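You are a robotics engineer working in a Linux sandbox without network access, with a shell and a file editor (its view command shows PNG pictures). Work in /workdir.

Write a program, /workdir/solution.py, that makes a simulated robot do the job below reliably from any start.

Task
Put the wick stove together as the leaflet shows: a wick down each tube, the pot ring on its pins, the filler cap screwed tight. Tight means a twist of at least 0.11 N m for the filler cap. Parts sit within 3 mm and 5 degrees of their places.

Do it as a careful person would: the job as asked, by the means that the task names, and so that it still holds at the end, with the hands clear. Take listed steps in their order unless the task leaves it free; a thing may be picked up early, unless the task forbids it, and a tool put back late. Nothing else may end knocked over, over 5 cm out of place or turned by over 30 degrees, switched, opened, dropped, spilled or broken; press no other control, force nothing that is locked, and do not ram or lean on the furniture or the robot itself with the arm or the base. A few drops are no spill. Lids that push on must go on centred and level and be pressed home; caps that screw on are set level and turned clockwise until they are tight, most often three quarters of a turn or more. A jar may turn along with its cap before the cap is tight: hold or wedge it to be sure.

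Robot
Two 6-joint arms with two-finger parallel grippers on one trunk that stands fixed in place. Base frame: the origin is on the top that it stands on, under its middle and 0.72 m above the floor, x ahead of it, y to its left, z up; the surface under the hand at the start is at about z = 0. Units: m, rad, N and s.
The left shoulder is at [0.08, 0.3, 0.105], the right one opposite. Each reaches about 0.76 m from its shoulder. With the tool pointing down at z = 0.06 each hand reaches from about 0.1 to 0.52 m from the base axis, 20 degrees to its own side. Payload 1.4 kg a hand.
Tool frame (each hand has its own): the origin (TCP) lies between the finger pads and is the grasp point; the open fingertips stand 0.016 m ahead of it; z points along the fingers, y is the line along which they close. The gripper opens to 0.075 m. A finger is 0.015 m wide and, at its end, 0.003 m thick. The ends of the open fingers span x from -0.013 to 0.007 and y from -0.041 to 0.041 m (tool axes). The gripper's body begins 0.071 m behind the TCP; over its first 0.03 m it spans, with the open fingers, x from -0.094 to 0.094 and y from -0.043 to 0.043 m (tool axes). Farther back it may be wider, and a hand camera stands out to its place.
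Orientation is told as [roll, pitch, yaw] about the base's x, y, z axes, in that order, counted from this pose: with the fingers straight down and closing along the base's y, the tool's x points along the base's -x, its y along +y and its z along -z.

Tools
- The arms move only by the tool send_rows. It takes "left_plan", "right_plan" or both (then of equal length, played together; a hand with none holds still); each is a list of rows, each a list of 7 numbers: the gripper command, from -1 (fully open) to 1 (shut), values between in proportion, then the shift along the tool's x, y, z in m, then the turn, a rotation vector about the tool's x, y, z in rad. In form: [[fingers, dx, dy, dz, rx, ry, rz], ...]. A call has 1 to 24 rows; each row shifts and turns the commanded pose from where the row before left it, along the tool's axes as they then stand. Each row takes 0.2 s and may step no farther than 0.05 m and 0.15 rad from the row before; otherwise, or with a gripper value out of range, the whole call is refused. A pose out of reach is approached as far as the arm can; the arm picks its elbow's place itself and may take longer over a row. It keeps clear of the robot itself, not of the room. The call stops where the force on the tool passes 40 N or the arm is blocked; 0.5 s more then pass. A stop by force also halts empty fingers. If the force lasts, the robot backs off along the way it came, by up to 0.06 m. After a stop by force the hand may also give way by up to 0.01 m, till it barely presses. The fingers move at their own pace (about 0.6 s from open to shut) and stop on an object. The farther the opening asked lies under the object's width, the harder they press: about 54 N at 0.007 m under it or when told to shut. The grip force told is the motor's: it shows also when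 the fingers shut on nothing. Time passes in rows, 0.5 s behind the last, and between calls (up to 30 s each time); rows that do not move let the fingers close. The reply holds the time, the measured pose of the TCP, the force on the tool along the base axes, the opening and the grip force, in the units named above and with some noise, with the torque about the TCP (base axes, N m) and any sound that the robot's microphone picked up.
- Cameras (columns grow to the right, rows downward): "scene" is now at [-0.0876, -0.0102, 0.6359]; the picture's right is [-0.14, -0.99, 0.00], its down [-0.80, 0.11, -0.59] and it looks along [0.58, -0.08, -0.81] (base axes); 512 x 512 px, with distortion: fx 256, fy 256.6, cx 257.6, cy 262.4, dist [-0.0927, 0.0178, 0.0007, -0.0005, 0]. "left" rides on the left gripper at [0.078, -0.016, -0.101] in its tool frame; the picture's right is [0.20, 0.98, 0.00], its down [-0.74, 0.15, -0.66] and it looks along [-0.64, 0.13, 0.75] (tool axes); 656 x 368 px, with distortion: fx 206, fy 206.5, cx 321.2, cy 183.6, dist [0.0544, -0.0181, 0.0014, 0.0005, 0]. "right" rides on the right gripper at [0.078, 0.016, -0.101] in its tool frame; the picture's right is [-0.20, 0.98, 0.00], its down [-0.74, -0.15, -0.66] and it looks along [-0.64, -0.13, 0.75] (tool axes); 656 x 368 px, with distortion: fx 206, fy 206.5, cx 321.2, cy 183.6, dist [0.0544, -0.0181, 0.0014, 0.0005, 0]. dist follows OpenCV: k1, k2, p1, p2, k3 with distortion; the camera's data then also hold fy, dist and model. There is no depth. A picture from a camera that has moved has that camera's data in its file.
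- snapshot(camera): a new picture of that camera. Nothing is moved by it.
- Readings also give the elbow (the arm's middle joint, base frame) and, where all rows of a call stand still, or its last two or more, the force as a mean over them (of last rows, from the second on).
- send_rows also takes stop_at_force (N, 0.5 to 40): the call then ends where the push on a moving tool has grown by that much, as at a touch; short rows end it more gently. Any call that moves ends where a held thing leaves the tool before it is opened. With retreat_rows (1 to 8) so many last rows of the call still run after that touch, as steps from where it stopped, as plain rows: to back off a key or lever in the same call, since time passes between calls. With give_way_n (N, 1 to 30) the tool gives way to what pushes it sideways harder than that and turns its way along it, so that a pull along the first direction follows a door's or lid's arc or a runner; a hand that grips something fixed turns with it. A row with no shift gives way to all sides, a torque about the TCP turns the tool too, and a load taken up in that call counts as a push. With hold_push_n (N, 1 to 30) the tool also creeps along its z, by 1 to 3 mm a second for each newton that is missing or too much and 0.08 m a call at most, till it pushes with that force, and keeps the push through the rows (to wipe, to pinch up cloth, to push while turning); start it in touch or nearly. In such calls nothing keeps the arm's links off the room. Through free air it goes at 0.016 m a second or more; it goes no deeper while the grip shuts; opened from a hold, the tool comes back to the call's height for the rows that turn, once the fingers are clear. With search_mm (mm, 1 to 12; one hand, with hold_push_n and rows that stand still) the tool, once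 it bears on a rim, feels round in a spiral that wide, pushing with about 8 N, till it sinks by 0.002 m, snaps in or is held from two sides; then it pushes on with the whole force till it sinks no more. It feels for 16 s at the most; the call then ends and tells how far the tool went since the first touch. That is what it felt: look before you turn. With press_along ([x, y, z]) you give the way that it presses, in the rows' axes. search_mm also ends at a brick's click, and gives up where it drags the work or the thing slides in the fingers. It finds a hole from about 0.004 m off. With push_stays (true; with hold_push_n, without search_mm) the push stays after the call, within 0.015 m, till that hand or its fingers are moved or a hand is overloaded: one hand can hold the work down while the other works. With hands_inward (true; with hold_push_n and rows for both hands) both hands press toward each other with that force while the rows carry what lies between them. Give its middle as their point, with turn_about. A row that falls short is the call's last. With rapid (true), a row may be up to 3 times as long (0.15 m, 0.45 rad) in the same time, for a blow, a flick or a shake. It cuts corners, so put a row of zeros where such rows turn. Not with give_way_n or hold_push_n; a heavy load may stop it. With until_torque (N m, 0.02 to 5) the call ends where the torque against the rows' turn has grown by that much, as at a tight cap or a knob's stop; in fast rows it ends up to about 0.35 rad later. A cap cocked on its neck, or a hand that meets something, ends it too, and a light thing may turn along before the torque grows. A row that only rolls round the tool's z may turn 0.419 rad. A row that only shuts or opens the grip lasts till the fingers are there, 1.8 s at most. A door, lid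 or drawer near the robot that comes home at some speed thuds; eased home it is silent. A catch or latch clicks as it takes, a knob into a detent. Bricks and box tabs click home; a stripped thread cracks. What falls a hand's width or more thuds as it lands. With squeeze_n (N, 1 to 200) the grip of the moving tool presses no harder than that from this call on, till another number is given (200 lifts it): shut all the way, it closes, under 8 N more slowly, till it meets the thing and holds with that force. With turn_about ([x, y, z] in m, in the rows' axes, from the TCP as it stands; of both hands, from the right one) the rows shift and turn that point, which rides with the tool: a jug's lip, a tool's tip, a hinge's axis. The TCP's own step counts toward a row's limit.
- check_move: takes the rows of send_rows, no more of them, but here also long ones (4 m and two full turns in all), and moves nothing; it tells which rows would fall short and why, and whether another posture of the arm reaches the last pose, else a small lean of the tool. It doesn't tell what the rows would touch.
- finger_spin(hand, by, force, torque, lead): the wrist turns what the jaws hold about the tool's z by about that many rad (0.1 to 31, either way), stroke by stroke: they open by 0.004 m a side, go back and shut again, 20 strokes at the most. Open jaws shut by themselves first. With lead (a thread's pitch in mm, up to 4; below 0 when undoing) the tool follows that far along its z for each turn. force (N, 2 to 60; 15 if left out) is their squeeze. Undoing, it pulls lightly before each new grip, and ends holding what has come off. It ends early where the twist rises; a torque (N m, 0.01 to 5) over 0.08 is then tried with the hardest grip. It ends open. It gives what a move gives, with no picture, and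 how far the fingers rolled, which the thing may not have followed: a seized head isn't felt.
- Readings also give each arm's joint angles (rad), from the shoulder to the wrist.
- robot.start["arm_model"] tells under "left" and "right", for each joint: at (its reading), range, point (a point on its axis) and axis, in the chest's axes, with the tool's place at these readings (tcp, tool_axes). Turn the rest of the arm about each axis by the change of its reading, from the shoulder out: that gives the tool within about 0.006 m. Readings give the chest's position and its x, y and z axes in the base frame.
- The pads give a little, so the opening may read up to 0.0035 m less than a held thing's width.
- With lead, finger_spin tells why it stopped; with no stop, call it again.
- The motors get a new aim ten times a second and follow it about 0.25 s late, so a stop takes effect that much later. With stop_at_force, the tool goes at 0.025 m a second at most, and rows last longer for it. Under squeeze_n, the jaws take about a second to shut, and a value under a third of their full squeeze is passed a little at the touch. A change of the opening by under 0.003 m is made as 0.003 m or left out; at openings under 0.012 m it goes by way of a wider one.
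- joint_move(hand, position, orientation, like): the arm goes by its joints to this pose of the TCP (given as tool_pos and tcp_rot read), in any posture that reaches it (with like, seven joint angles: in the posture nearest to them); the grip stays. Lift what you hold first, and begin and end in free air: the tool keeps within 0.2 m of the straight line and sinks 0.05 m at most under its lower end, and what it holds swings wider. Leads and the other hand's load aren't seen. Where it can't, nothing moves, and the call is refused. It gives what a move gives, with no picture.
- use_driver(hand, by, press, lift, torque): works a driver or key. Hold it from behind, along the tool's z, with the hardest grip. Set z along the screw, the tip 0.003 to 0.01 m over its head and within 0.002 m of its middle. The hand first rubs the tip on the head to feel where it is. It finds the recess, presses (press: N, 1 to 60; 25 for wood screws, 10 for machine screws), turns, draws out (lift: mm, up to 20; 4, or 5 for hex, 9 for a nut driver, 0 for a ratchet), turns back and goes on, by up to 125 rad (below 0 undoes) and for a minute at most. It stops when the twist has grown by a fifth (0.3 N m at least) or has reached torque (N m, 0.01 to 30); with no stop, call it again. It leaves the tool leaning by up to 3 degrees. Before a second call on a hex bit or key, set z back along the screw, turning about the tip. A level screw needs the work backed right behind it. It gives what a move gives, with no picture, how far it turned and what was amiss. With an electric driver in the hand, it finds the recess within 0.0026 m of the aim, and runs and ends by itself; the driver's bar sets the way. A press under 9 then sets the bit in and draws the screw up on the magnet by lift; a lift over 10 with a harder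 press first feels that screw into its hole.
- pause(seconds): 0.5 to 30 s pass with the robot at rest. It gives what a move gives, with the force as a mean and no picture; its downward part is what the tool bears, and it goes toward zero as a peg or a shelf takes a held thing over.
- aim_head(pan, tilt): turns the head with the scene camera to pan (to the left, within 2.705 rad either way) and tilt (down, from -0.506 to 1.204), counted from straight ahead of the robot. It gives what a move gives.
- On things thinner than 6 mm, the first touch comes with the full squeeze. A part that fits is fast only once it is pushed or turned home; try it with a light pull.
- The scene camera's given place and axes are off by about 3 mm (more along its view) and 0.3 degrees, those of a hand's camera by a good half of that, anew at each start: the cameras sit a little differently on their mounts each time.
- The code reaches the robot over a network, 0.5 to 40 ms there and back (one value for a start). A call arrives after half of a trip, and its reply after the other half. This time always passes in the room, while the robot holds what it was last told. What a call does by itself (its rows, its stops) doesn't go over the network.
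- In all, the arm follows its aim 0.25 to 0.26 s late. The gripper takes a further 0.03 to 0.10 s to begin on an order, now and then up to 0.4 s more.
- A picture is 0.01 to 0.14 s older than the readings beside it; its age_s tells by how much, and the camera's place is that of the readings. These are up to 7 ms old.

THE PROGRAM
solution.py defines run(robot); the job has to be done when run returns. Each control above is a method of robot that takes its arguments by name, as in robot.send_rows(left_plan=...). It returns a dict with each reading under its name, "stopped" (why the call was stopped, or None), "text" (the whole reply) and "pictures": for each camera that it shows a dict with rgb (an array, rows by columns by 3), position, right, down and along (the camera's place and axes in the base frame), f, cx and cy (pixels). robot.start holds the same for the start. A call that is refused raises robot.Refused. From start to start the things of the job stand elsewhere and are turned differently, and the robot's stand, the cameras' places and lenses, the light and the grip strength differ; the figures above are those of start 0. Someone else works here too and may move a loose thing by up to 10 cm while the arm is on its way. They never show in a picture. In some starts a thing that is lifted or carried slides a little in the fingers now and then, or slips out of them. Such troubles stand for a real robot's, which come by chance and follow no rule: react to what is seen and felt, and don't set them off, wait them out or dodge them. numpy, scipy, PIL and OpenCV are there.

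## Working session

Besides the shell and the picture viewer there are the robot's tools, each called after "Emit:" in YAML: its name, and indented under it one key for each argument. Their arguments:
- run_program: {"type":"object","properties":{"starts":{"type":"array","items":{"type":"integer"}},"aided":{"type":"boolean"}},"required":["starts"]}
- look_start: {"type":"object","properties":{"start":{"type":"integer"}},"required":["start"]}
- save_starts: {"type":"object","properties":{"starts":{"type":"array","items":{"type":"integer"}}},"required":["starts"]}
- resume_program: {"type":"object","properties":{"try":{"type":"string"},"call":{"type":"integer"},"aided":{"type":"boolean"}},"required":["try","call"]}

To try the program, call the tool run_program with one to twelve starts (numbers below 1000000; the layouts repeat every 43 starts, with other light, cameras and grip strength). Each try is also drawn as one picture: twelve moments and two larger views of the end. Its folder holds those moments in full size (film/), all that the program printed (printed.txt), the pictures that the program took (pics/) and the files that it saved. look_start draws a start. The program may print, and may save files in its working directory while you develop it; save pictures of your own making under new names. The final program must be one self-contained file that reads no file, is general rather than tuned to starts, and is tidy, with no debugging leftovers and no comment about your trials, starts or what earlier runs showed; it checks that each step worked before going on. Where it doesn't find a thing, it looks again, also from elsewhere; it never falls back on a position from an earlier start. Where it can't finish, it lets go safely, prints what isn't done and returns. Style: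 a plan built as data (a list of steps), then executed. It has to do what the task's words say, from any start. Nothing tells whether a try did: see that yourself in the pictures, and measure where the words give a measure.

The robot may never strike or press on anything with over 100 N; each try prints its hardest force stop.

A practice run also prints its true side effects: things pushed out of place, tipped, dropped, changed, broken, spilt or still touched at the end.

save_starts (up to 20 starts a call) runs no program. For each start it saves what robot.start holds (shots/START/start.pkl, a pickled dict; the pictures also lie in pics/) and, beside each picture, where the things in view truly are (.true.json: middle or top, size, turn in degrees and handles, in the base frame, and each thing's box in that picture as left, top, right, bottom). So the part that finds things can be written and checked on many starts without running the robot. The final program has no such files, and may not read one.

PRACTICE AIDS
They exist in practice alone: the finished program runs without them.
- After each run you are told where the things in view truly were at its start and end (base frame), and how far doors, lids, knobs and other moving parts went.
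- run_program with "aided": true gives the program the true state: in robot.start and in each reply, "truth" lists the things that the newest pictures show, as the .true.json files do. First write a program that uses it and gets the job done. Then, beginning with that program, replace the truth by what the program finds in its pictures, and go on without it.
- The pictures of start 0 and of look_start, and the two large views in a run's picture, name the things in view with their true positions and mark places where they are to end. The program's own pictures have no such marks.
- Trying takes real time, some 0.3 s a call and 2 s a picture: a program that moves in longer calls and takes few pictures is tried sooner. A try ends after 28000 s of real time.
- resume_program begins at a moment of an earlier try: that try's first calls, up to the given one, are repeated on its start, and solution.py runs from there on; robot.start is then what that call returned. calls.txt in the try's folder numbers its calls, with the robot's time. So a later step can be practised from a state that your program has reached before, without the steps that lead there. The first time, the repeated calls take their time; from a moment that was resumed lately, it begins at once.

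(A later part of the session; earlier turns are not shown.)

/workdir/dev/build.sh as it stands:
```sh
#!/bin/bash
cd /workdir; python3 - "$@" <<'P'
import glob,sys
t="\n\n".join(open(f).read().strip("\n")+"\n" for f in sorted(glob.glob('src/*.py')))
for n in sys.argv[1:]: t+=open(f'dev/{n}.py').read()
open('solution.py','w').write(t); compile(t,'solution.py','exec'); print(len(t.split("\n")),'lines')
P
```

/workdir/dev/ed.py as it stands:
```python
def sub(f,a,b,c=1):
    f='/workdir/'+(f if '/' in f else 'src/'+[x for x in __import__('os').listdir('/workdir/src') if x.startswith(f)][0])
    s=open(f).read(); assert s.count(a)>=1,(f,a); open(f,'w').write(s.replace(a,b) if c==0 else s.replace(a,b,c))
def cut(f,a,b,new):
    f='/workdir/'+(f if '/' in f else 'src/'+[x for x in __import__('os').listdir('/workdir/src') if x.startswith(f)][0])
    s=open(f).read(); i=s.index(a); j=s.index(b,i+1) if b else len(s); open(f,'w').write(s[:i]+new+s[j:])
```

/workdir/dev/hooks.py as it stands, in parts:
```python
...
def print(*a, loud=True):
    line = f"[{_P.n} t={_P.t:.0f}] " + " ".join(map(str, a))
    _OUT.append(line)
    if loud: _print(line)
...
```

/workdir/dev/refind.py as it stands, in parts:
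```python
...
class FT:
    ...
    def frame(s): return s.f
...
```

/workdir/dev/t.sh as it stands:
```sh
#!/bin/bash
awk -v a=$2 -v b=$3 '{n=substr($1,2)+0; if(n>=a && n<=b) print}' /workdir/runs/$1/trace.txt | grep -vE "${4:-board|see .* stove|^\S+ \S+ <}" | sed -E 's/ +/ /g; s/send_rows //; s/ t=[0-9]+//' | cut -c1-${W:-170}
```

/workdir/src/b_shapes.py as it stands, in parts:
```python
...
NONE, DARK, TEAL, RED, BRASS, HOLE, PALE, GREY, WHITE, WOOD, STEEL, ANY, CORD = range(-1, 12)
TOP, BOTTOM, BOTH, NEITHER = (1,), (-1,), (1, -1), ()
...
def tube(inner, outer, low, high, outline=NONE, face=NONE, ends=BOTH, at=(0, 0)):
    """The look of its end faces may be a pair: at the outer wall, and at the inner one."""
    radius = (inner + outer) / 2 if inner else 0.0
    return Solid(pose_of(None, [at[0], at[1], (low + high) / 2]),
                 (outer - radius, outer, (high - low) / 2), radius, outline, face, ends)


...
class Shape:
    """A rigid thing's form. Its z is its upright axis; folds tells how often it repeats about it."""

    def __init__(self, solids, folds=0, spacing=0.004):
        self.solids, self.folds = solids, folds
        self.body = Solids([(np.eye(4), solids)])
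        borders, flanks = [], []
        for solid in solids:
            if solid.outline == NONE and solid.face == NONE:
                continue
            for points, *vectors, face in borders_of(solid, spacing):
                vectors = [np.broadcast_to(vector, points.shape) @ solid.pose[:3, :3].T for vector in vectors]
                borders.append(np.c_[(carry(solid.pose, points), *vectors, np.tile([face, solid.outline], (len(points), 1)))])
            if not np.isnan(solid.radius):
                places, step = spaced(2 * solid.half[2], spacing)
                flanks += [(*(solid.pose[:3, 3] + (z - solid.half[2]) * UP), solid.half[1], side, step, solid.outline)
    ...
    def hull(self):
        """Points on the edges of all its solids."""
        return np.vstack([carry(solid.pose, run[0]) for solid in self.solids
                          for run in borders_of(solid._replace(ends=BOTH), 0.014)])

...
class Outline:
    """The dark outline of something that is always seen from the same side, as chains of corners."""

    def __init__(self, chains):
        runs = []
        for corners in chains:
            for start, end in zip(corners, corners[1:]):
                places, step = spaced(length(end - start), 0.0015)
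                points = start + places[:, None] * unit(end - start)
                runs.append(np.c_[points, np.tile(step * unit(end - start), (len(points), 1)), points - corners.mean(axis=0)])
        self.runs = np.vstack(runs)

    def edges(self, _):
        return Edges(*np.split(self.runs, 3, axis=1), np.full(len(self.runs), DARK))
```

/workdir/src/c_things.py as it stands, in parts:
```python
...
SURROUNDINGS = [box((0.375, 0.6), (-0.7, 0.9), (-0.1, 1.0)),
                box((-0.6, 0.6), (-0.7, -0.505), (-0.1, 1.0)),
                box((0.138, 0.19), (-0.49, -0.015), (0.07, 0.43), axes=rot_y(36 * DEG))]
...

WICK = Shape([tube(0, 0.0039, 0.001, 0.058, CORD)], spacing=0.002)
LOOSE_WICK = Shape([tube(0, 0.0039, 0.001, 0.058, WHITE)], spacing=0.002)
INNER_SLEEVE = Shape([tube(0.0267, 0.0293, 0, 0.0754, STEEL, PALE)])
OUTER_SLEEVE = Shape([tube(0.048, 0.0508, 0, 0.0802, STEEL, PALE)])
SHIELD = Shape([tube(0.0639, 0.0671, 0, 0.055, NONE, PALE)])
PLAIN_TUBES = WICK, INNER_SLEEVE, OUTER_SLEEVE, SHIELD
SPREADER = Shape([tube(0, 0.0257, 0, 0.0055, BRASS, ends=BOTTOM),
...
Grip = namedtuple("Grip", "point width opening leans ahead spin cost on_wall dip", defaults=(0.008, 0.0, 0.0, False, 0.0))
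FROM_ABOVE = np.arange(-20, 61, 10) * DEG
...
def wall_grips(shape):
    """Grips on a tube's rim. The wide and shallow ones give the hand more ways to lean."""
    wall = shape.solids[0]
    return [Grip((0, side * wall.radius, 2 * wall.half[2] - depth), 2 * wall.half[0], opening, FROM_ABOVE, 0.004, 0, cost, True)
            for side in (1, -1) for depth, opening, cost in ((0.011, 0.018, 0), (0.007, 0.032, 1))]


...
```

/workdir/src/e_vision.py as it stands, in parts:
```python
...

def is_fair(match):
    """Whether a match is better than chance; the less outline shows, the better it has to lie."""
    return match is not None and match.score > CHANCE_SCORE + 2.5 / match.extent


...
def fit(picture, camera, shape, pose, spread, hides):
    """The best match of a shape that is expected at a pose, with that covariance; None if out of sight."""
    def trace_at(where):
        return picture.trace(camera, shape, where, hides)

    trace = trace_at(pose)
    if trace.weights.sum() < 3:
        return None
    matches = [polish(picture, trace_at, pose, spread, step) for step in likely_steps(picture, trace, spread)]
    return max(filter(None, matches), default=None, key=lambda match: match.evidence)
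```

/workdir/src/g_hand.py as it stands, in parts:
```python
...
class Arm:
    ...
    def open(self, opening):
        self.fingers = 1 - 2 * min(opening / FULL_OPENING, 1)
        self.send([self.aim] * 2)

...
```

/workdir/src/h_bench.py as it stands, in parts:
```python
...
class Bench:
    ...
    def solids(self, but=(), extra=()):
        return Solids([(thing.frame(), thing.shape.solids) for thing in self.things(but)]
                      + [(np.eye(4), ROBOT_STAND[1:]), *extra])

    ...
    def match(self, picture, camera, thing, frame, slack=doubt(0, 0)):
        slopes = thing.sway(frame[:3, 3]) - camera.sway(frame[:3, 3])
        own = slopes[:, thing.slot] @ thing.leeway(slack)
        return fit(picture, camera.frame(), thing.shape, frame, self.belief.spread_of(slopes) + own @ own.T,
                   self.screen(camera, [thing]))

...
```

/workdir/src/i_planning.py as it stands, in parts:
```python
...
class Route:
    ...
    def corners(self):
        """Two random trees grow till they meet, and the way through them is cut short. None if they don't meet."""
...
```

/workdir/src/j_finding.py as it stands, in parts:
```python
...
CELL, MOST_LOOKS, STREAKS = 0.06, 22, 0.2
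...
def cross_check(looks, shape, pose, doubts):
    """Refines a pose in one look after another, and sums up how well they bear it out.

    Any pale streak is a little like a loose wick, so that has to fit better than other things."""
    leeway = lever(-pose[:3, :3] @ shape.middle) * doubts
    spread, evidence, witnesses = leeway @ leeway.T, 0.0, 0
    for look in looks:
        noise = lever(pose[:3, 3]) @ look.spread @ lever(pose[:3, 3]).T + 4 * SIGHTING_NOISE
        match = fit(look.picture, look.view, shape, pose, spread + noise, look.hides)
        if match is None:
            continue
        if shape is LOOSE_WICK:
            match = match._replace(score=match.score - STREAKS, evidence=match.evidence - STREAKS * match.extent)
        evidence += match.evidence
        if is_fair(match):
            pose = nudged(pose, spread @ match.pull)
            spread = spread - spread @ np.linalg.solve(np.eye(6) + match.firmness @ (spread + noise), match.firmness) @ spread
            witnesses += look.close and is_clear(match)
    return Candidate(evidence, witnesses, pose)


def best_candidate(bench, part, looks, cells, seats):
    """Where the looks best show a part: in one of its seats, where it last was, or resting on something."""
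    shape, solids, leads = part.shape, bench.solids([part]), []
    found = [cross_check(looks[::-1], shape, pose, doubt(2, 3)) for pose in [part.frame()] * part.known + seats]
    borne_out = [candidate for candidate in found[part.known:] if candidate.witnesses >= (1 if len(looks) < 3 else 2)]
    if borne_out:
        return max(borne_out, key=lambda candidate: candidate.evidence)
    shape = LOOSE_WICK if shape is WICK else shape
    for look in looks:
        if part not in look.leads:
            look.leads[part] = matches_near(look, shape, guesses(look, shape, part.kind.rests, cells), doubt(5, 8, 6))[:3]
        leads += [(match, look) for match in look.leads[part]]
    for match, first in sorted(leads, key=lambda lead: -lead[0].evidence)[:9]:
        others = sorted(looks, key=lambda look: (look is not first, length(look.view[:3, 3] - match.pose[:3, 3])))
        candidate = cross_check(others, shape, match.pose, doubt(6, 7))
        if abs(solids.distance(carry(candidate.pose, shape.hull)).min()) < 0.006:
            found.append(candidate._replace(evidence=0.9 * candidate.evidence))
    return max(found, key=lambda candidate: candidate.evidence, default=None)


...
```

```bash
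cd /workdir; dev/build.sh hooks; cd dev; cat > /tmp/x/v2.py <<'E'
H_=0.0802
V={'0 now':Shape([tube(0.048,0.0508,0,H_,STEEL,PALE)]),
   '1 innerface':Shape([tube(0.048,0.0508,0,H_,STEEL,(NONE,PALE))]),
   '2 r500':Shape([tube(0.048,0.0500,0,H_,STEEL,(NONE,PALE))]),
   '3 rims':Shape([tube(0.048,0.05,0.003,H_-0.003,STEEL,ends=NEITHER),tube(0.048,0.0508,0,0.003,STEEL,(NONE,PALE),BOTTOM),tube(0.048,0.0508,H_-0.003,H_,STEEL,(NONE,PALE),TOP)]),
   '4 rimsP':Shape([tube(0.048,0.05,0.003,H_-0.003,STEEL,ends=NEITHER),tube(0.048,0.0508,0,0.003,STEEL,PALE,BOTTOM),tube(0.048,0.0508,H_-0.003,H_,STEEL,PALE,TOP)]),
}
E
cat > /tmp/x/v3.py <<'E'
V={'0 now':Shape([tube(0.0639,0.0671,0,0.055,NONE,PALE)]),
   '1 innerface':Shape([tube(0.0639,0.0671,0,0.055,NONE,(NONE,PALE))]),
   '2 steel':Shape([tube(0.0639,0.0671,0,0.055,STEEL,(NONE,PALE))]),
   '3 steelP':Shape([tube(0.0639,0.0671,0,0.055,STEEL,PALE)]),
}
E
(EVERY=2 python3 vt.py 'outer sleeve' /tmp/x/v2.py 027 > /tmp/x/o.txt 2>&1 &) ; EVERY=2 python3 vt.py 'wind shield' /tmp/x/v3.py 027; sleep 20; cat /tmp/x/o.txt
```

```text
2197 lines
loose  0 now      8 clear 1.00 depth 0.49 err 1.43 fair 1.00 jump 0.00 score 0.75 tilt 0.03 wfair 0.50 wrong 0.27 none 0
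loose  1 innerface 8 clear 1.00 depth 0.54 err 1.37 fair 1.00 jump 0.00 score 0.96 tilt 0.10 wfair 0.50 wrong 0.31 none 0
loose  2 steel    8 clear 1.00 depth 0.82 err 1.36 fair 1.00 jump 0.00 score 0.73 tilt 0.16 wfair 0.75 wrong 0.39 none 0
loose  3 steelP   8 clear 1.00 depth 0.57 err 1.45 fair 1.00 jump 0.00 score 0.70 tilt 0.05 wfair 0.25 wrong 0.25 none 0
own    0 now      55 clear 0.36 depth -3.29 err 0.89 fair 0.96 jump 0.11 score 0.45 tilt 0.65 wfair 0.05 wrong 0.16 none 0
own    1 innerface 55 clear 1.00 depth -2.89 err 0.81 fair 1.00 jump 0.02 score 0.78 tilt 0.45 wfair 0.42 wrong 0.27 none 0
own    2 steel    55 clear 0.95 depth 1.73 err 1.09 fair 1.00 jump 0.05 score 0.61 tilt 0.50 wfair 0.47 wrong 0.30 none 0
own    3 steelP   55 clear 0.42 depth -0.27 err 1.39 fair 0.91 jump 0.18 score 0.42 tilt 1.38 wfair 0.00 wrong 0.16 none 0
seated 0 now      10 clear 1.00 depth -0.26 err 0.76 fair 1.00 jump 0.00 score 0.65 tilt 0.10 wfair 0.29 wrong 0.23 none 0
seated 1 innerface 10 clear 1.00 depth -0.21 err 0.75 fair 1.00 jump 0.00 score 0.88 tilt 0.15 wfair 0.43 wrong 0.29 none 0
seated 2 steel    10 clear 1.00 depth -0.04 err 0.72 fair 1.00 jump 0.00 score 0.75 tilt 0.19 wfair 0.71 wrong 0.36 none 0
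seated 3 steelP   10 clear 1.00 depth -0.08 err 1.00 fair 1.00 jump 0.00 score 0.59 tilt 0.27 wfair 0.14 wrong 0.24 none 0
loose  0 now      10 clear 1.00 depth 1.07 err 1.67 fair 1.00 jump 0.00 score 0.57 tilt 0.11 wfair 0.29 wrong 0.24 none 0
loose  1 innerface 10 clear 1.00 depth 1.29 err 1.50 fair 1.00 jump 0.00 score 0.72 tilt 0.30 wfair 0.43 wrong 0.33 none 0
loose  2 r500     10 clear 1.00 depth -0.24 err 1.39 fair 1.00 jump 0.00 score 0.76 tilt 0.54 wfair 0.57 wrong 0.35 none 0
loose  3 rims     10 clear 1.00 depth -0.03 err 1.38 fair 1.00 jump 0.00 score 0.79 tilt 0.50 wfair 0.57 wrong 0.36 none 0
loose  4 rimsP    10 clear 1.00 depth -0.04 err 1.53 fair 1.00 jump 0.00 score 0.62 tilt 0.26 wfair 0.29 wrong 0.25 none 0
other  0 now      5 clear 1.00 depth 0.65 err 1.33 fair 1.00 jump 0.20 score 0.63 tilt 1.63 wfair 0.75 wrong 0.37 none 0
other  1 innerface 5 clear 1.00 depth 0.49 err 0.96 fair 1.00 jump 0.00 score 0.73 tilt 0.41 wfair 0.50 wrong 0.34 none 0
other  2 r500     5 clear 1.00 depth -1.83 err 0.79 fair 1.00 jump 0.00 score 0.75 tilt 0.48 wfair 0.50 wrong 0.36 none 0
other  3 rims     5 clear 1.00 depth -0.05 err 0.85 fair 1.00 jump 0.00 score 0.76 tilt 0.49 wfair 0.50 wrong 0.35 none 0
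other  4 rimsP    5 clear 1.00 depth 0.21 err 1.29 fair 1.00 jump 0.20 score 0.67 tilt 1.56 wfair 0.75 wrong 0.39 none 0
own    0 now      49 clear 0.61 depth 1.19 err 1.77 fair 1.00 jump 0.57 score 0.50 tilt 2.16 wfair 0.21 wrong 0.26 none 0
own    1 innerface 49 clear 1.00 depth 2.07 err 1.63 fair 1.00 jump 0.33 score 0.72 tilt 0.88 wfair 0.74 wrong 0.41 none 0
own    2 r500     49 clear 0.98 depth 0.79 err 1.52 fair 0.98 jump 0.27 score 0.71 tilt 1.01 wfair 0.71 wrong 0.41 none 0
own    3 rims     49 clear 1.00 depth 0.23 err 1.63 fair 1.00 jump 0.18 score 0.71 tilt 1.08 wfair 0.65 wrong 0.38 none 0
own    4 rimsP    49 clear 0.57 depth 1.41 err 1.79 fair 1.00 jump 0.53 score 0.47 tilt 2.36 wfair 0.18 wrong 0.25 none 0
seated 0 now      10 clear 1.00 depth -1.06 err 0.96 fair 1.00 jump 0.10 score 0.52 tilt 1.01 wfair 0.00 wrong 0.23 none 0
seated 1 innerface 10 clear 1.00 depth -0.38 err 0.76 fair 1.00 jump 0.00 score 0.73 tilt 0.53 wfair 0.75 wrong 0.39 none 0
seated 2 r500     10 clear 1.00 depth -0.88 err 0.71 fair 1.00 jump 0.00 score 0.73 tilt 0.48 wfair 0.88 wrong 0.38 none 0
seated 3 rims     10 clear 1.00 depth -1.13 err 0.70 fair 1.00 jump 0.00 score 0.76 tilt 0.68 wfair 0.75 wrong 0.38 none 0
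seated 4 rimsP    10 clear 1.00 depth -0.74 err 0.82 fair 1.00 jump 0.10 score 0.55 tilt 0.70 wfair 0.00 wrong 0.21 none 0
```

```bash
cd /workdir/dev; cat > /tmp/e.py <<'E'
from ed import *
sub('b_','''    """A rigid thing's form. Its z is its upright axis; folds tells how often it repeats about it."""

    def __init__(self, solids, folds=0, spacing=0.004):
        self.solids, self.folds = solids, folds
''','''    """A rigid thing's form. Its z is its upright axis; folds tells how often it repeats about it.

    Mimicry is how much better than other shapes it fits edges that aren't its own."""

    def __init__(self, solids, folds=0, spacing=0.004, mimicry=0.0):
        self.solids, self.folds, self.mimicry = solids, folds, mimicry
''')
sub('b_','''    """The dark outline of something that is always seen from the same side, as chains of corners."""

''','''    """The dark outline of something that is always seen from the same side, as chains of corners."""

    mimicry = 0.0

''')
sub('c_','''WICK = Shape([tube(0, 0.0039, 0.001, 0.058, CORD)], spacing=0.002)
LOOSE_WICK = Shape([tube(0, 0.0039, 0.001, 0.058, WHITE)], spacing=0.002)
INNER_SLEEVE = Shape([tube(0.0267, 0.0293, 0, 0.0754, STEEL, PALE)])
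OUTER_SLEEVE = Shape([tube(0.048, 0.0508, 0, 0.0802, STEEL, PALE)])
SHIELD = Shape([tube(0.0639, 0.0671, 0, 0.055, NONE, PALE)])
''','''
def sleeve(inner, outer, height):
    """A tube with a rolled rim at each end."""
    return Shape([tube(inner, outer, height - 0.003, height, STEEL, (NONE, PALE), TOP),
                  tube(inner, outer - 0.0008, 0.003, height - 0.003, STEEL, ends=NEITHER),
                  tube(inner, outer, 0, 0.003, STEEL, (NONE, PALE), BOTTOM)], mimicry=0.1)


WICK = Shape([tube(0, 0.0039, 0.001, 0.058, CORD)], spacing=0.002)
LOOSE_WICK = Shape([tube(0, 0.0039, 0.001, 0.058, WHITE)], spacing=0.002)
INNER_SLEEVE, OUTER_SLEEVE = sleeve(0.0267, 0.0293, 0.0754), sleeve(0.048, 0.0508, 0.0802)
SHIELD = Shape([tube(0.0639, 0.0671, 0, 0.055, NONE, (NONE, PALE))], mimicry=0.1)
''')
sub('c_','''    wall = shape.solids[0]
    return [Grip((0, side * wall.radius, 2 * wall.half[2] - depth), 2 * wall.half[0], opening, FROM_ABOVE, 0.004, 0, cost, True)
''','''    rim, top = shape.solids[0], shape.hull[:, 2].max()
    return [Grip((0, side * rim.radius, top - depth), 2 * rim.half[0], opening, FROM_ABOVE, 0.004, 0, cost, True)
''')
sub('e_','''    return max(filter(None, matches), default=None, key=lambda match: match.evidence)''',
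'''    best = max(filter(None, matches), default=None, key=lambda match: match.evidence)
    return best and discounted(best, shape.mimicry)''')
sub('e_','''def is_fair(match):''','''def discounted(match, share):
    return match._replace(score=match.score - share, evidence=match.evidence - share * match.extent)


def is_fair(match):''')
sub('j_','''            match = match._replace(score=match.score - STREAKS, evidence=match.evidence - STREAKS * match.extent)
''','''            match = discounted(match, STREAKS)
''')
E
PYTHONPATH=. python3 /tmp/e.py; cd ..; dev/build.sh hooks; cat dev/refind.py; ls runs | tail -40
```

```text
2213 lines
"""refind.py RUN name FROM TO : replays the search's candidates on the pictures of a run"""
from ov import *
class FT:
    def __init__(s,n,f): s.name=n; s.f=f; s.shape=shape_of(n); s.known=True; s.kind=KINDS.get(n)
    def frame(s): return s.f
    def middle(s): return carry(s.f,s.shape.middle)
class FB:
    solids=Bench.solids; things=Bench.things
def refind(r,name,a,b,quiet=False):
    run=runs(r); L=[l for l in pickle.load(open(run+'/log.pkl','rb')) if l['name']=='board' and a<=l['n']<=b]
    ts=[FT(*x) for x in L[-1]['all']]; bench=FB(); bench.stove,bench.board,bench.parts=ts[0],ts[1],ts[2:]
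    first=[FT(*x) for x in L[0]['all']][2:]
    tr=[o for l in L if l['truth'] for o in l['truth'] if name in o['name'] and (name!='wick' or max(o['size'])<0.07)]; last={tuple(np.round(o['centre'],2)):o for o in tr}
    same=[t for t in first if t.name==name]
    part=max(same,key=lambda t:min([length(t.middle()-o['centre']) for o in last.values()]+[9])) if same else FT(name,np.eye(4))
    bench.parts=[t for t in first if t is not part]; part.known=False
    rest=[o for o in last.values() if all(length(t.middle()-o['centre'])>0.012 for t in bench.parts if t.name==name)]
    print(r,name,a,b,'truth',[(o['centre'],o['tilt']) for o in rest])
    cells=surface(bench); looks=[]
    for l in L:
        k=Look.__new__(Look); k.picture=Picture(load_pic(run,l['n'])); k.board=bench.board; k.close=l['who']!='scene'; k.leads={}
        k.from_board=inverse(l['frame'])@l['cam']; k.spread=lever(-l['cam'][:3,3]*0-bench.board.f[:3,3])@np.diag(doubt(0.7,0.15)**2)@lever(-bench.board.f[:3,3]).T
        eye=k.view[:3,3]; bl=l['balls']; bl=bl[np.linalg.norm(bl[:,:3]-eye,axis=1)>bl[:,3]+0.015]+[0,0,0,0.0015]; S=bench.solids()
        k.hides=lambda P,eye=eye,bl=bl,S=S:S.hide(eye,P,0.0015)|balls_hide(bl,eye,P)
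        looks.append(k); t=time.time(); c=best_candidate(bench,part,looks,cells,[])
        if c is None: print('  ',l['n'],l['who'],'-'); continue
        m=carry(c.pose,part.shape.middle); d=min([length(m-o['centre']) for o in rest]+[9]); ok=c.witnesses>=2 and c.evidence>8
        if ok or not quiet: print('  ',l['n'],l['who'],f"ev {c.evidence:.0f} wit {c.witnesses} at {m.round(3)} tilt {tilt_of(c.pose)/DEG:.0f} off {d*1000:.0f} {time.time()-t:.0f}s",('FOUND' if d<0.008 else 'PHANTOM') if ok else '',flush=True)
        if ok: return
if __name__=='__main__':
    for x in sys.argv[2:]:
        r,a,b=x.split(':'); refind('026_start'+r if '_' not in r else r,sys.argv[1],int(a),int(b),os.environ.get('Q'))
021_start5
022_start0
022_start1
022_start16
022_start27
022_start5
022_start6
023_start1
023_start14
023_start16
023_start18
023_start19
023_start27
023_start34
023_start36
023_start4
023_start6
024_start3
025_start23
025_start44
025_start47
025_start49
025_start59
025_start70
025_start77
025_start79
026_start102
026_start107
026_start87
026_start96
027_start131
027_start132
027_start134
027_start136
027_start137
027_start138
027_start140
027_start141
027_start142
027_start144
```

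```bash
cd /workdir/dev; W=160 ./t.sh 027_start131 0 16 | cut -c1-150 | head -50; (Q=1 timeout 500 python3 refind.py 'inner sleeve' 027_start131:3:14 027_start132:3:14 023_start1:3:14 023_start18:3:14 023_start19:3:14 023_start27:3:14 > /tmp/x/o.txt 2>&1 &) ; Q=1 timeout 500 python3 refind.py 'wind shield' 027_start131:3:14 027_start132:3:14 027_start134:3:14 027_start136:3:14 | cut -c1-200;  Q=1 timeout 500 python3 refind.py 'outer sleeve' 027_start131:3:14 027_start132:3:14 027_start134:3:14 | cut -c1-200; cut -c1-200 /tmp/x/o.txt
```

```text
[0] > survey 
[1] left rows=5 p=[0.3976 0.2957 0.1703] F=[1.1, -0.2, -0.6] T=[-0.02, 0.02, -0.02] w=0.075 g=0.1 
[2] right rows=5 p=[ 0.3989 -0.2969 0.1771] F=[2.3, 0.5, 0.8] T=[0.02, 0.0, 0.0] w=0.075 g=0.1 
[4] left rows=13 p=[0.2315 0.0674 0.2959] F=[1.5, 0.5, 1.1] T=[-0.02, -0.01, 0.01] w=0.075 g=0.0 
[6] left rows=17 p=[0.4448 0.0769 0.2065] F=[-2.4, 0.0, -1.4] T=[-0.03, 0.02, 0.02] w=0.075 g=0.0 
[8] left rows=24 p=[ 0.3167 -0.0221 0.2838] F=[2.6, -1.9, 2.4] T=[-0.02, 0.05, -0.06] w=0.075 g=0.0 
[9] left rows=8 p=[ 0.3029 -0.0345 0.3342] F=[0.4, -0.7, 0.9] T=[0.03, 0.0, -0.01] w=0.075 g=0.0 
[11] left rows=8 p=[ 0.2421 -0.0125 0.1982] F=[0.7, -0.7, -0.5] T=[0.03, -0.01, 0.01] w=0.075 g=0.2 
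[12] > park left
[13] left rows=16 p=[0.3494 0.3 0.2141] F=[-0.7, -0.5, 0.0] T=[0.02, -0.05, 0.0] w=0.075 g=0.1 
[14] right rows=9 p=[ 0.3072 -0.1798 0.2594] F=[0.9, 0.1, 0.8] T=[-0.03, 0.01, 0.01] w=0.075 g=0.2 
[16] right rows=11 p=[0.2686 0.0464 0.3402] F=[-0.9, -0.3, 1.0] T=[0.01, 0.01, 0.04] w=0.075 g=0.0 
027_start131 wind shield 3 14 truth [([0.48, 0.353, 0.043], 0)]
027_start132 wind shield 3 14 truth [([0.452, 0.345, 0.043], 0)]
027_start134 wind shield 3 14 truth [([0.489, 0.289, 0.043], 0)]
027_start136 wind shield 3 14 truth [([0.489, 0.453, 0.043], 0)]
   3 scene -
027_start131 outer sleeve 3 14 truth [([0.235, 0.316, 0.055], 0)]
   3 scene -
027_start132 outer sleeve 3 14 truth [([0.203, 0.351, 0.055], 0)]
027_start134 outer sleeve 3 14 truth [([0.203, 0.187, 0.055], 0)]
   10 left ev 90 wit 2 at [0.205 0.185 0.056] tilt 0 off 3 2s FOUND
027_start131 inner sleeve 3 14 truth [([0.457, 0.155, 0.053], 0)]
   12 left ev 58 wit 3 at [0.463 0.154 0.051] tilt 2 off 6 4s FOUND
027_start132 inner sleeve 3 14 truth [([0.522, 0.166, 0.053], 0)]
   13 left ev 54 wit 2 at [0.526 0.164 0.052] tilt 1 off 4 2s FOUND
023_start1 inner sleeve 3 14 truth [([0.585, 0.153, 0.029], 90)]
023_start18 inner sleeve 3 14 truth [([0.575, 0.196, 0.029], 90)]
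023_start19 inner sleeve 3 14 truth [([0.584, 0.216, 0.029], 90)]
023_start27 inner sleeve 3 14 truth [([0.576, 0.093, 0.029], 90)]
```

```bash
cd /workdir/dev; (Q=1 timeout 550 python3 refind.py 'inner sleeve' 027_start136:15:36 027_start138:15:36 023_start1:3:36 023_start18:3:36 023_start19:3:36 023_start27:3:36 023_start34:3:36 > /tmp/x/o.txt 2>&1 &) ; Q=1 timeout 250 python3 refind.py 'wind shield' 027_start131:3:36 027_start132:3:36 027_start134:3:36 027_start136:3:36 | cut -c1-200;  Q=1 timeout 250 python3 refind.py 'outer sleeve' 027_start131:3:36 027_start132:3:36 027_start137:3:36 | cut -c1-200; sleep 30; cut -c1-200 /tmp/x/o.txt
```

```text
027_start131 wind shield 3 36 truth [([0.48, 0.353, 0.043], 0)]
   15 right ev 45 wit 2 at [0.482 0.351 0.044] tilt 1 off 3 5s FOUND
027_start132 wind shield 3 36 truth [([0.452, 0.345, 0.043], 0)]
   16 right ev 31 wit 2 at [0.453 0.342 0.044] tilt 2 off 4 5s FOUND
027_start134 wind shield 3 36 truth [([0.489, 0.289, 0.043], 0)]
   15 right ev 39 wit 2 at [0.49  0.285 0.044] tilt 2 off 4 4s FOUND
027_start136 wind shield 3 36 truth [([0.489, 0.453, 0.043], 0)]
   3 scene -
   32 left ev 100 wit 5 at [0.495 0.453 0.043] tilt 1 off 6 8s FOUND
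027_start131 outer sleeve 3 36 truth [([0.235, 0.316, 0.055], 0)]
   3 scene -
   5 left -
   15 right ev 109 wit 2 at [0.239 0.315 0.053] tilt 2 off 5 6s FOUND
027_start132 outer sleeve 3 36 truth [([0.203, 0.351, 0.055], 0)]
   24 scene ev 170 wit 4 at [0.205 0.35  0.054] tilt 2 off 3 6s FOUND
027_start137 outer sleeve 3 36 truth [([0.207, 0.445, 0.055], 0)]
027_start136 inner sleeve 15 36 truth [([0.481, 0.074, 0.053], 0)]
   17 right ev 31 wit 2 at [0.486 0.072 0.052] tilt 1 off 5 2s FOUND
027_start138 inner sleeve 15 36 truth [([0.429, 0.284, 0.053], 0)]
   17 right ev 34 wit 2 at [0.429 0.287 0.051] tilt 3 off 4 2s FOUND
023_start1 inner sleeve 3 36 truth [([0.585, 0.153, 0.029], 90)]
   24 scene ev 73 wit 3 at [0.587 0.154 0.03 ] tilt 90 off 2 7s FOUND
023_start18 inner sleeve 3 36 truth [([0.575, 0.196, 0.029], 90)]
   27 left ev 118 wit 5 at [0.579 0.2   0.03 ] tilt 90 off 6 6s FOUND
023_start19 inner sleeve 3 36 truth [([0.584, 0.216, 0.029], 90)]
   17 right ev 23 wit 2 at [ 0.563 -0.118  0.035] tilt 6 off 335 4s PHANTOM
023_start27 inner sleeve 3 36 truth [([0.576, 0.093, 0.029], 90)]
   24 scene ev 74 wit 4 at [0.574 0.093 0.029] tilt 91 off 2 6s FOUND
023_start34 inner sleeve 3 36 truth [([0.585, 0.266, 0.029], 90)]
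   24 left ev 119 wit 6 at [0.59  0.273 0.029] tilt 90 off 8 5s PHANTOM
```

```bash
cd /workdir/dev; python3 refind.py 'inner sleeve' 023_start19:3:20 | cut -c1-200; python3 refind.py 'outer sleeve' 027_start137:3:50 | cut -c1-200; cat pic.py; python3 - <<'E'
import pickle,numpy as np
L=pickle.load(open('/workdir/runs/023_start19/log.pkl','rb'))
print([(l['n'],l['who']) for l in L if l['name']=='board'][:14])
for l in L:
    if l['truth']:
        for o in l['truth']: print(o['name'],o['centre'],o['tilt'])
        break
E
```

```text
023_start19 inner sleeve 3 20 truth [([0.584, 0.216, 0.029], 90)]
   3 scene ev 10 wit 0 at [ 0.562 -0.118  0.035] tilt 4 off 335 3s 
   5 left -
   8 left -
   10 left ev 8 wit 0 at [ 0.563 -0.119  0.035] tilt 5 off 336 1s 
   12 left ev 9 wit 0 at [ 0.563 -0.119  0.035] tilt 4 off 336 2s 
   15 right ev 4 wit 0 at [ 0.559 -0.117  0.038] tilt 4 off 334 2s 
   17 right ev 10 wit 1 at [ 0.559 -0.117  0.038] tilt 4 off 334 2s 
   19 right ev 13 wit 1 at [ 0.558 -0.117  0.038] tilt 3 off 334 2s 
027_start137 outer sleeve 3 50 truth [([0.207, 0.445, 0.055], 0)]
   3 scene ev 12 wit 0 at [0.309 0.247 0.091] tilt 81 off 225 4s 
   5 left ev 10 wit 0 at [0.309 0.247 0.091] tilt 81 off 225 2s 
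   7 left ev 10 wit 0 at [0.309 0.247 0.091] tilt 81 off 225 2s 
   10 left ev -15 wit 0 at [0.309 0.247 0.091] tilt 81 off 225 2s 
   12 left ev -27 wit 0 at [0.309 0.247 0.091] tilt 81 off 225 2s 
   15 right ev -30 wit 0 at [0.309 0.247 0.091] tilt 81 off 225 2s 
   18 right ev -39 wit 0 at [0.309 0.247 0.091] tilt 81 off 225 2s 
   20 right ev -79 wit 0 at [0.309 0.247 0.091] tilt 81 off 225 3s 
   22 right ev -109 wit 0 at [0.309 0.247 0.091] tilt 81 off 226 4s 
   24 scene ev -93 wit 0 at [0.308 0.247 0.092] tilt 81 off 226 6s 
   26 left ev -94 wit 0 at [0.308 0.247 0.091] tilt 81 off 225 4s 
   28 left ev -100 wit 0 at [0.308 0.247 0.091] tilt 81 off 225 4s 
   30 left ev -93 wit 0 at [0.308 0.247 0.091] tilt 81 off 225 3s 
   34 left ev -118 wit 0 at [0.308 0.247 0.092] tilt 81 off 225 4s 
   36 left ev -252 wit 1 at [0.342 0.116 0.162] tilt 86 off 371 4s 
   38 left ev -242 wit 1 at [0.343 0.119 0.162] tilt 86 off 369 4s 
   40 left ev -288 wit 1 at [0.343 0.119 0.162] tilt 86 off 369 5s 
   43 right ev -294 wit 1 at [0.343 0.119 0.162] tilt 86 off 369 5s 
   45 right ev -334 wit 1 at [0.343 0.119 0.162] tilt 86 off 369 5s 
   48 right ev -379 wit 1 at [0.344 0.121 0.161] tilt 86 off 368 5s 
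   50 right ev -402 wit 1 at [0.343 0.119 0.16 ] tilt 86 off 369 6s 
"""pic.py RUN n1 n2 ...: the raw pictures of these calls"""
from ov import *
run=runs(sys.argv[1]); ims=[label(draw(load_pic(run,int(n))['rgb'],[],float(os.environ.get('Z',1)),None),n) for n in sys.argv[2:]]
tile(ims,min(len(ims),int(os.environ.get('C',2))))
[(3, 'scene'), (5, 'left'), (8, 'left'), (10, 'left'), (12, 'left'), (15, 'right'), (17, 'right'), (19, 'right'), (22, 'right'), (25, 'scene'), (27, 'right'), (29, 'left'), (31, 'right'), (33, 'right')]
waxed wick [0.3, 0.245, 0.044] 0
waxed wick [0.34, 0.245, 0.044] 0
waxed wick [0.38, 0.245, 0.044] 0
waxed wick [0.3, 0.205, 0.044] 0
waxed wick [0.34, 0.205, 0.044] 0
waxed wick [0.38, 0.205, 0.044] 0
inner sleeve [0.584, 0.216, 0.029] 90
outer sleeve [0.204, 0.311, 0.055] 0
wind shield [0.505, 0.396, 0.043] 0
flame spreader [0.23, -0.218, 0.028] 0
pot ring [0.42, -0.286, 0.039] 0
filler cap [0.253, -0.373, 0.024] 0
wick stove leaflet [0.633, -0.221, 0.133] 0
stove tank [0.315, 0.009, 0.111] 0
wick board [0.36, 0.02, 0.022] 0
```

```bash
cd /workdir/dev; W=140 ./t.sh 027_start137 20 62 'rows=' | cut -c1-140 | head -60; C=2 python3 pic.py 023_start19 3 17 19 10
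```

```text
[20] see right stove: True 0.74/457 0.74/457 moved 2.8mm 0.3deg
[20] see right board: True 0.62/144 moved 0.3mm 0.1deg
[22] see right stove: True 0.76/419 0.76/419 moved 0.7mm 0.1deg
[22] see right board: True 0.69/144 moved 0.2mm 0.1deg
[22] > park right
[23] < park cpu 0.0s
[24] see scene stove: True 0.69/227 0.69/227 moved 0.3mm 0.0deg
[24] see scene board: True 0.66/239 moved 0.6mm 0.1deg
[24] > find 
[24] candidate inner sleeve: ev 13 wit 0 at [ 0.546 -0.096 0.043] tilt 88 looks 5
[24] candidate flame spreader: ev 40 wit 1 at [ 0.204 -0.169 0.028] tilt 3 looks 5
[24] candidate wind shield: ev 81 wit 2 at [0.545 0.311 0.041] tilt 12 looks 5
[24] candidate outer sleeve: ev -23 wit 1 at [0.335 0.11 0.169] tilt 90 looks 5
[24] candidate pot ring: ev 91 wit 2 at [ 0.428 -0.246 0.038] tilt 0 looks 5
[24] candidate filler cap: ev 9 wit 0 at [ 0.229 -0.344 0.029] tilt 41 looks 5
[26] see left stove: None moved 0.0mm 0.0deg
[26] see left board: True 0.66/36 moved 2.4mm 0.3deg
[26] candidate inner sleeve: ev 85 wit 4 at [0.497 0.1 0.053] tilt 0 looks 6
[26] candidate flame spreader: ev 40 wit 1 at [ 0.204 -0.169 0.028] tilt 3 looks 6
[26] candidate outer sleeve: ev -23 wit 1 at [0.335 0.111 0.168] tilt 90 looks 6
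[26] candidate filler cap: ev 9 wit 0 at [ 0.229 -0.344 0.029] tilt 41 looks 6
[28] see left stove: None moved 0.0mm 0.0deg
[28] see left board: True 0.67/77 moved 4.3mm 0.6deg
[28] candidate flame spreader: ev 68 wit 2 at [ 0.205 -0.169 0.028] tilt 2 looks 7
[28] candidate outer sleeve: ev -16 wit 1 at [ 0.062 -0.222 0.056] tilt 86 looks 7
[28] candidate filler cap: ev 16 wit 2 at [ 0.232 -0.347 0.022] tilt 2 looks 7
[30] see left stove: None moved 0.0mm 0.0deg
[30] see left board: True 0.87/44 moved 1.6mm 0.2deg
[30] candidate outer sleeve: ev -31 wit 1 at [ 0.062 -0.222 0.056] tilt 86 looks 8
[30] > park left 
[31] < park cpu 0.1s
[31] < find cpu 105.6s
[31] < survey cpu 114.5s
[31] setback: the right arm has no free way
[31] > recover 
[32] see scene stove: True 0.68/228 0.69/227 moved 0.2mm 0.0deg
[32] < recover cpu 0.1s
[32] > survey 
[34] see left stove: True 0.71/429 0.71/429 moved 3.0mm 0.3deg
[34] see left board: True 0.69/150 moved 0.3mm 0.1deg
[36] see left stove: True 0.71/471 0.71/471 moved 1.4mm 0.1deg
[36] see left board: True 0.66/45 moved 0.4mm 0.1deg
[38] see left stove: True 0.68/506 0.68/506 moved 1.1mm 0.2deg
[38] see left board: True 0.71/150 moved 0.3mm 0.1deg
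[40] see left stove: True 0.72/379 0.72/379 moved 1.0mm 0.2deg
[40] see left board: True 0.67/96 moved 0.1mm 0.0deg
[40] > park left
[41] < park cpu 0.1s
[43] see right stove: True 0.75/393 0.75/393 moved 2.7mm 0.2deg
[43] see right board: True 0.81/136 moved 0.2mm 0.0deg
[45] see right stove: True 0.77/481 0.77/481 moved 2.1mm 0.3deg
[45] see right board: True 0.77/64 moved 0.2mm 0.0deg
[48] see right stove: True 0.79/352 0.79/351 moved 0.5mm 0.2deg
[48] see right board: True 0.81/97 moved 0.3mm 0.1deg
[50] see right stove: True 0.78/402 0.78/402 moved 0.6mm 0.1deg
[50] see right board: True 0.87/82 moved 0.1mm 0.0deg
[50] > park right
[51] < park cpu 0.0s
[52] see scene stove: True 0.69/227 0.69/227 moved 0.2mm 0.0deg
[52] see scene board: True 0.73/210 moved 0.2mm 0.0deg
```

View /workdir/view/a.png

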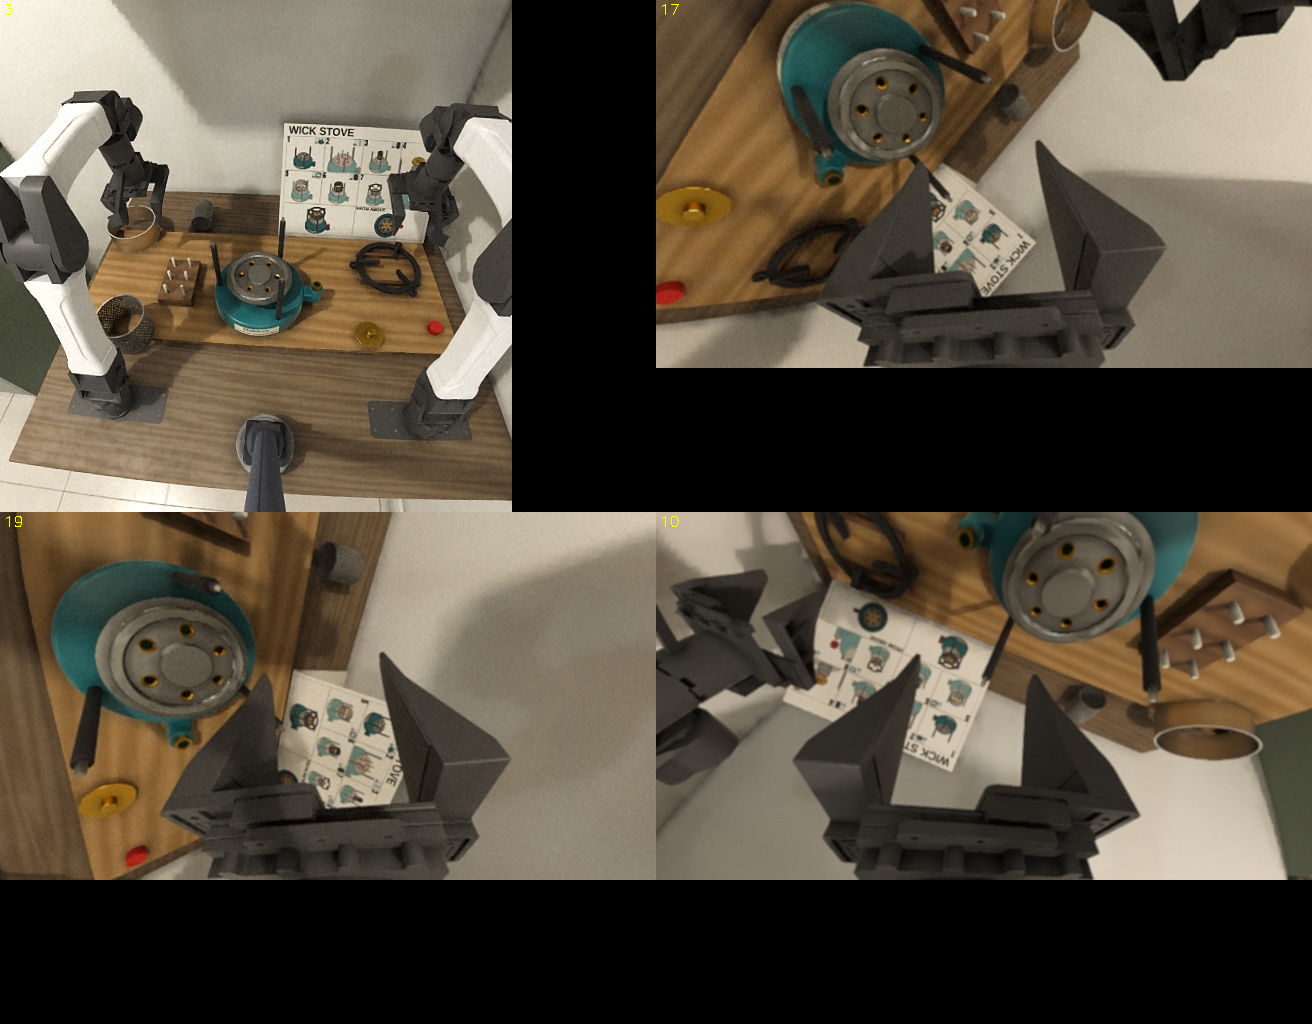

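```bash
cd /workdir/dev; cat > /tmp/e.py <<'E'
from ed import *
sub('j_','''    shape, solids, leads = part.shape, bench.solids([part]), []
''','''    shape, solids, leads = part.shape, bench.solids([part], [(bench.board.frame(), SURROUNDINGS)]), []
''')
E
PYTHONPATH=. python3 /tmp/e.py; cd ..; dev/build.sh hooks; cd dev; Q=1 python3 refind.py 'inner sleeve' 023_start19:3:36 | cut -c1-200; cd ..; python3 dev/fake.py 3 | tail -15
```

```text
2213 lines
023_start19 inner sleeve 3 36 truth [([0.584, 0.216, 0.029], 90)]
   3 scene -
   5 left -
   27 right ev 85 wit 2 at [0.585 0.215 0.029] tilt 89 off 2 2s FOUND
3 wick 3.14 left | take lean 30  | set lean 30  0.9s route 1.8s rows 68 
3 wick 3.11 left | take lean 20  | set lean 20  0.9s route 2.5s rows 64 
3 wick 2.75 left | take lean 30  | set lean 30  0.9s route 2.0s rows 66 
3 wick 3.45 left | take lean 30  | set lean 30  1.0s route 2.4s rows 80 
3 wick 2.98 left | take lean 40  | set lean 40  0.9s route 1.5s rows 77 
3 wick 2.86 left | take lean 40  | set lean 40  0.8s route 1.6s rows 80 
3 inner sleeve 1.63 left | take lean 30  | set lean 30  0.5s route 1.2s rows 68 
3 flame spreader 2.19 right | take lean 30  | set lean 30  0.6s route 1.0s rows 81 
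3 wind shield 2.11 left | take lean 40  | set lean 40  0.5s route 1.2s rows 93 
3 outer sleeve 3.25 left | take lean 50  | set lean 50  0.4s route 1.5s rows 87 
3 pot ring 2.32 right | take lean 30  | set lean 30  0.1s route 0.7s rows 84 
   sweeps [('r', 60, np.float64(1.5)), ('r', 70, np.float64(1.5)), ('r', 50, np.float64(1.9)), ('r', 60, np.float64(2.5)), ('r', 70, np.float64(2.5)), ('r', 40, np.float64(2.7)), ('r', 50, np.float64(2.9)), ('r', 40, np.float64(3.7)), ('r', -30, np.float64(4.5)), ('r', -60, np.float64(4.5)), ('r', -20, np.float64(4.9)), ('r', -40, np.float64(5.1))]
3 filler cap 3.77 right | take lean 50  | set lean 50  1.3s route 2.6s rows 90 
```

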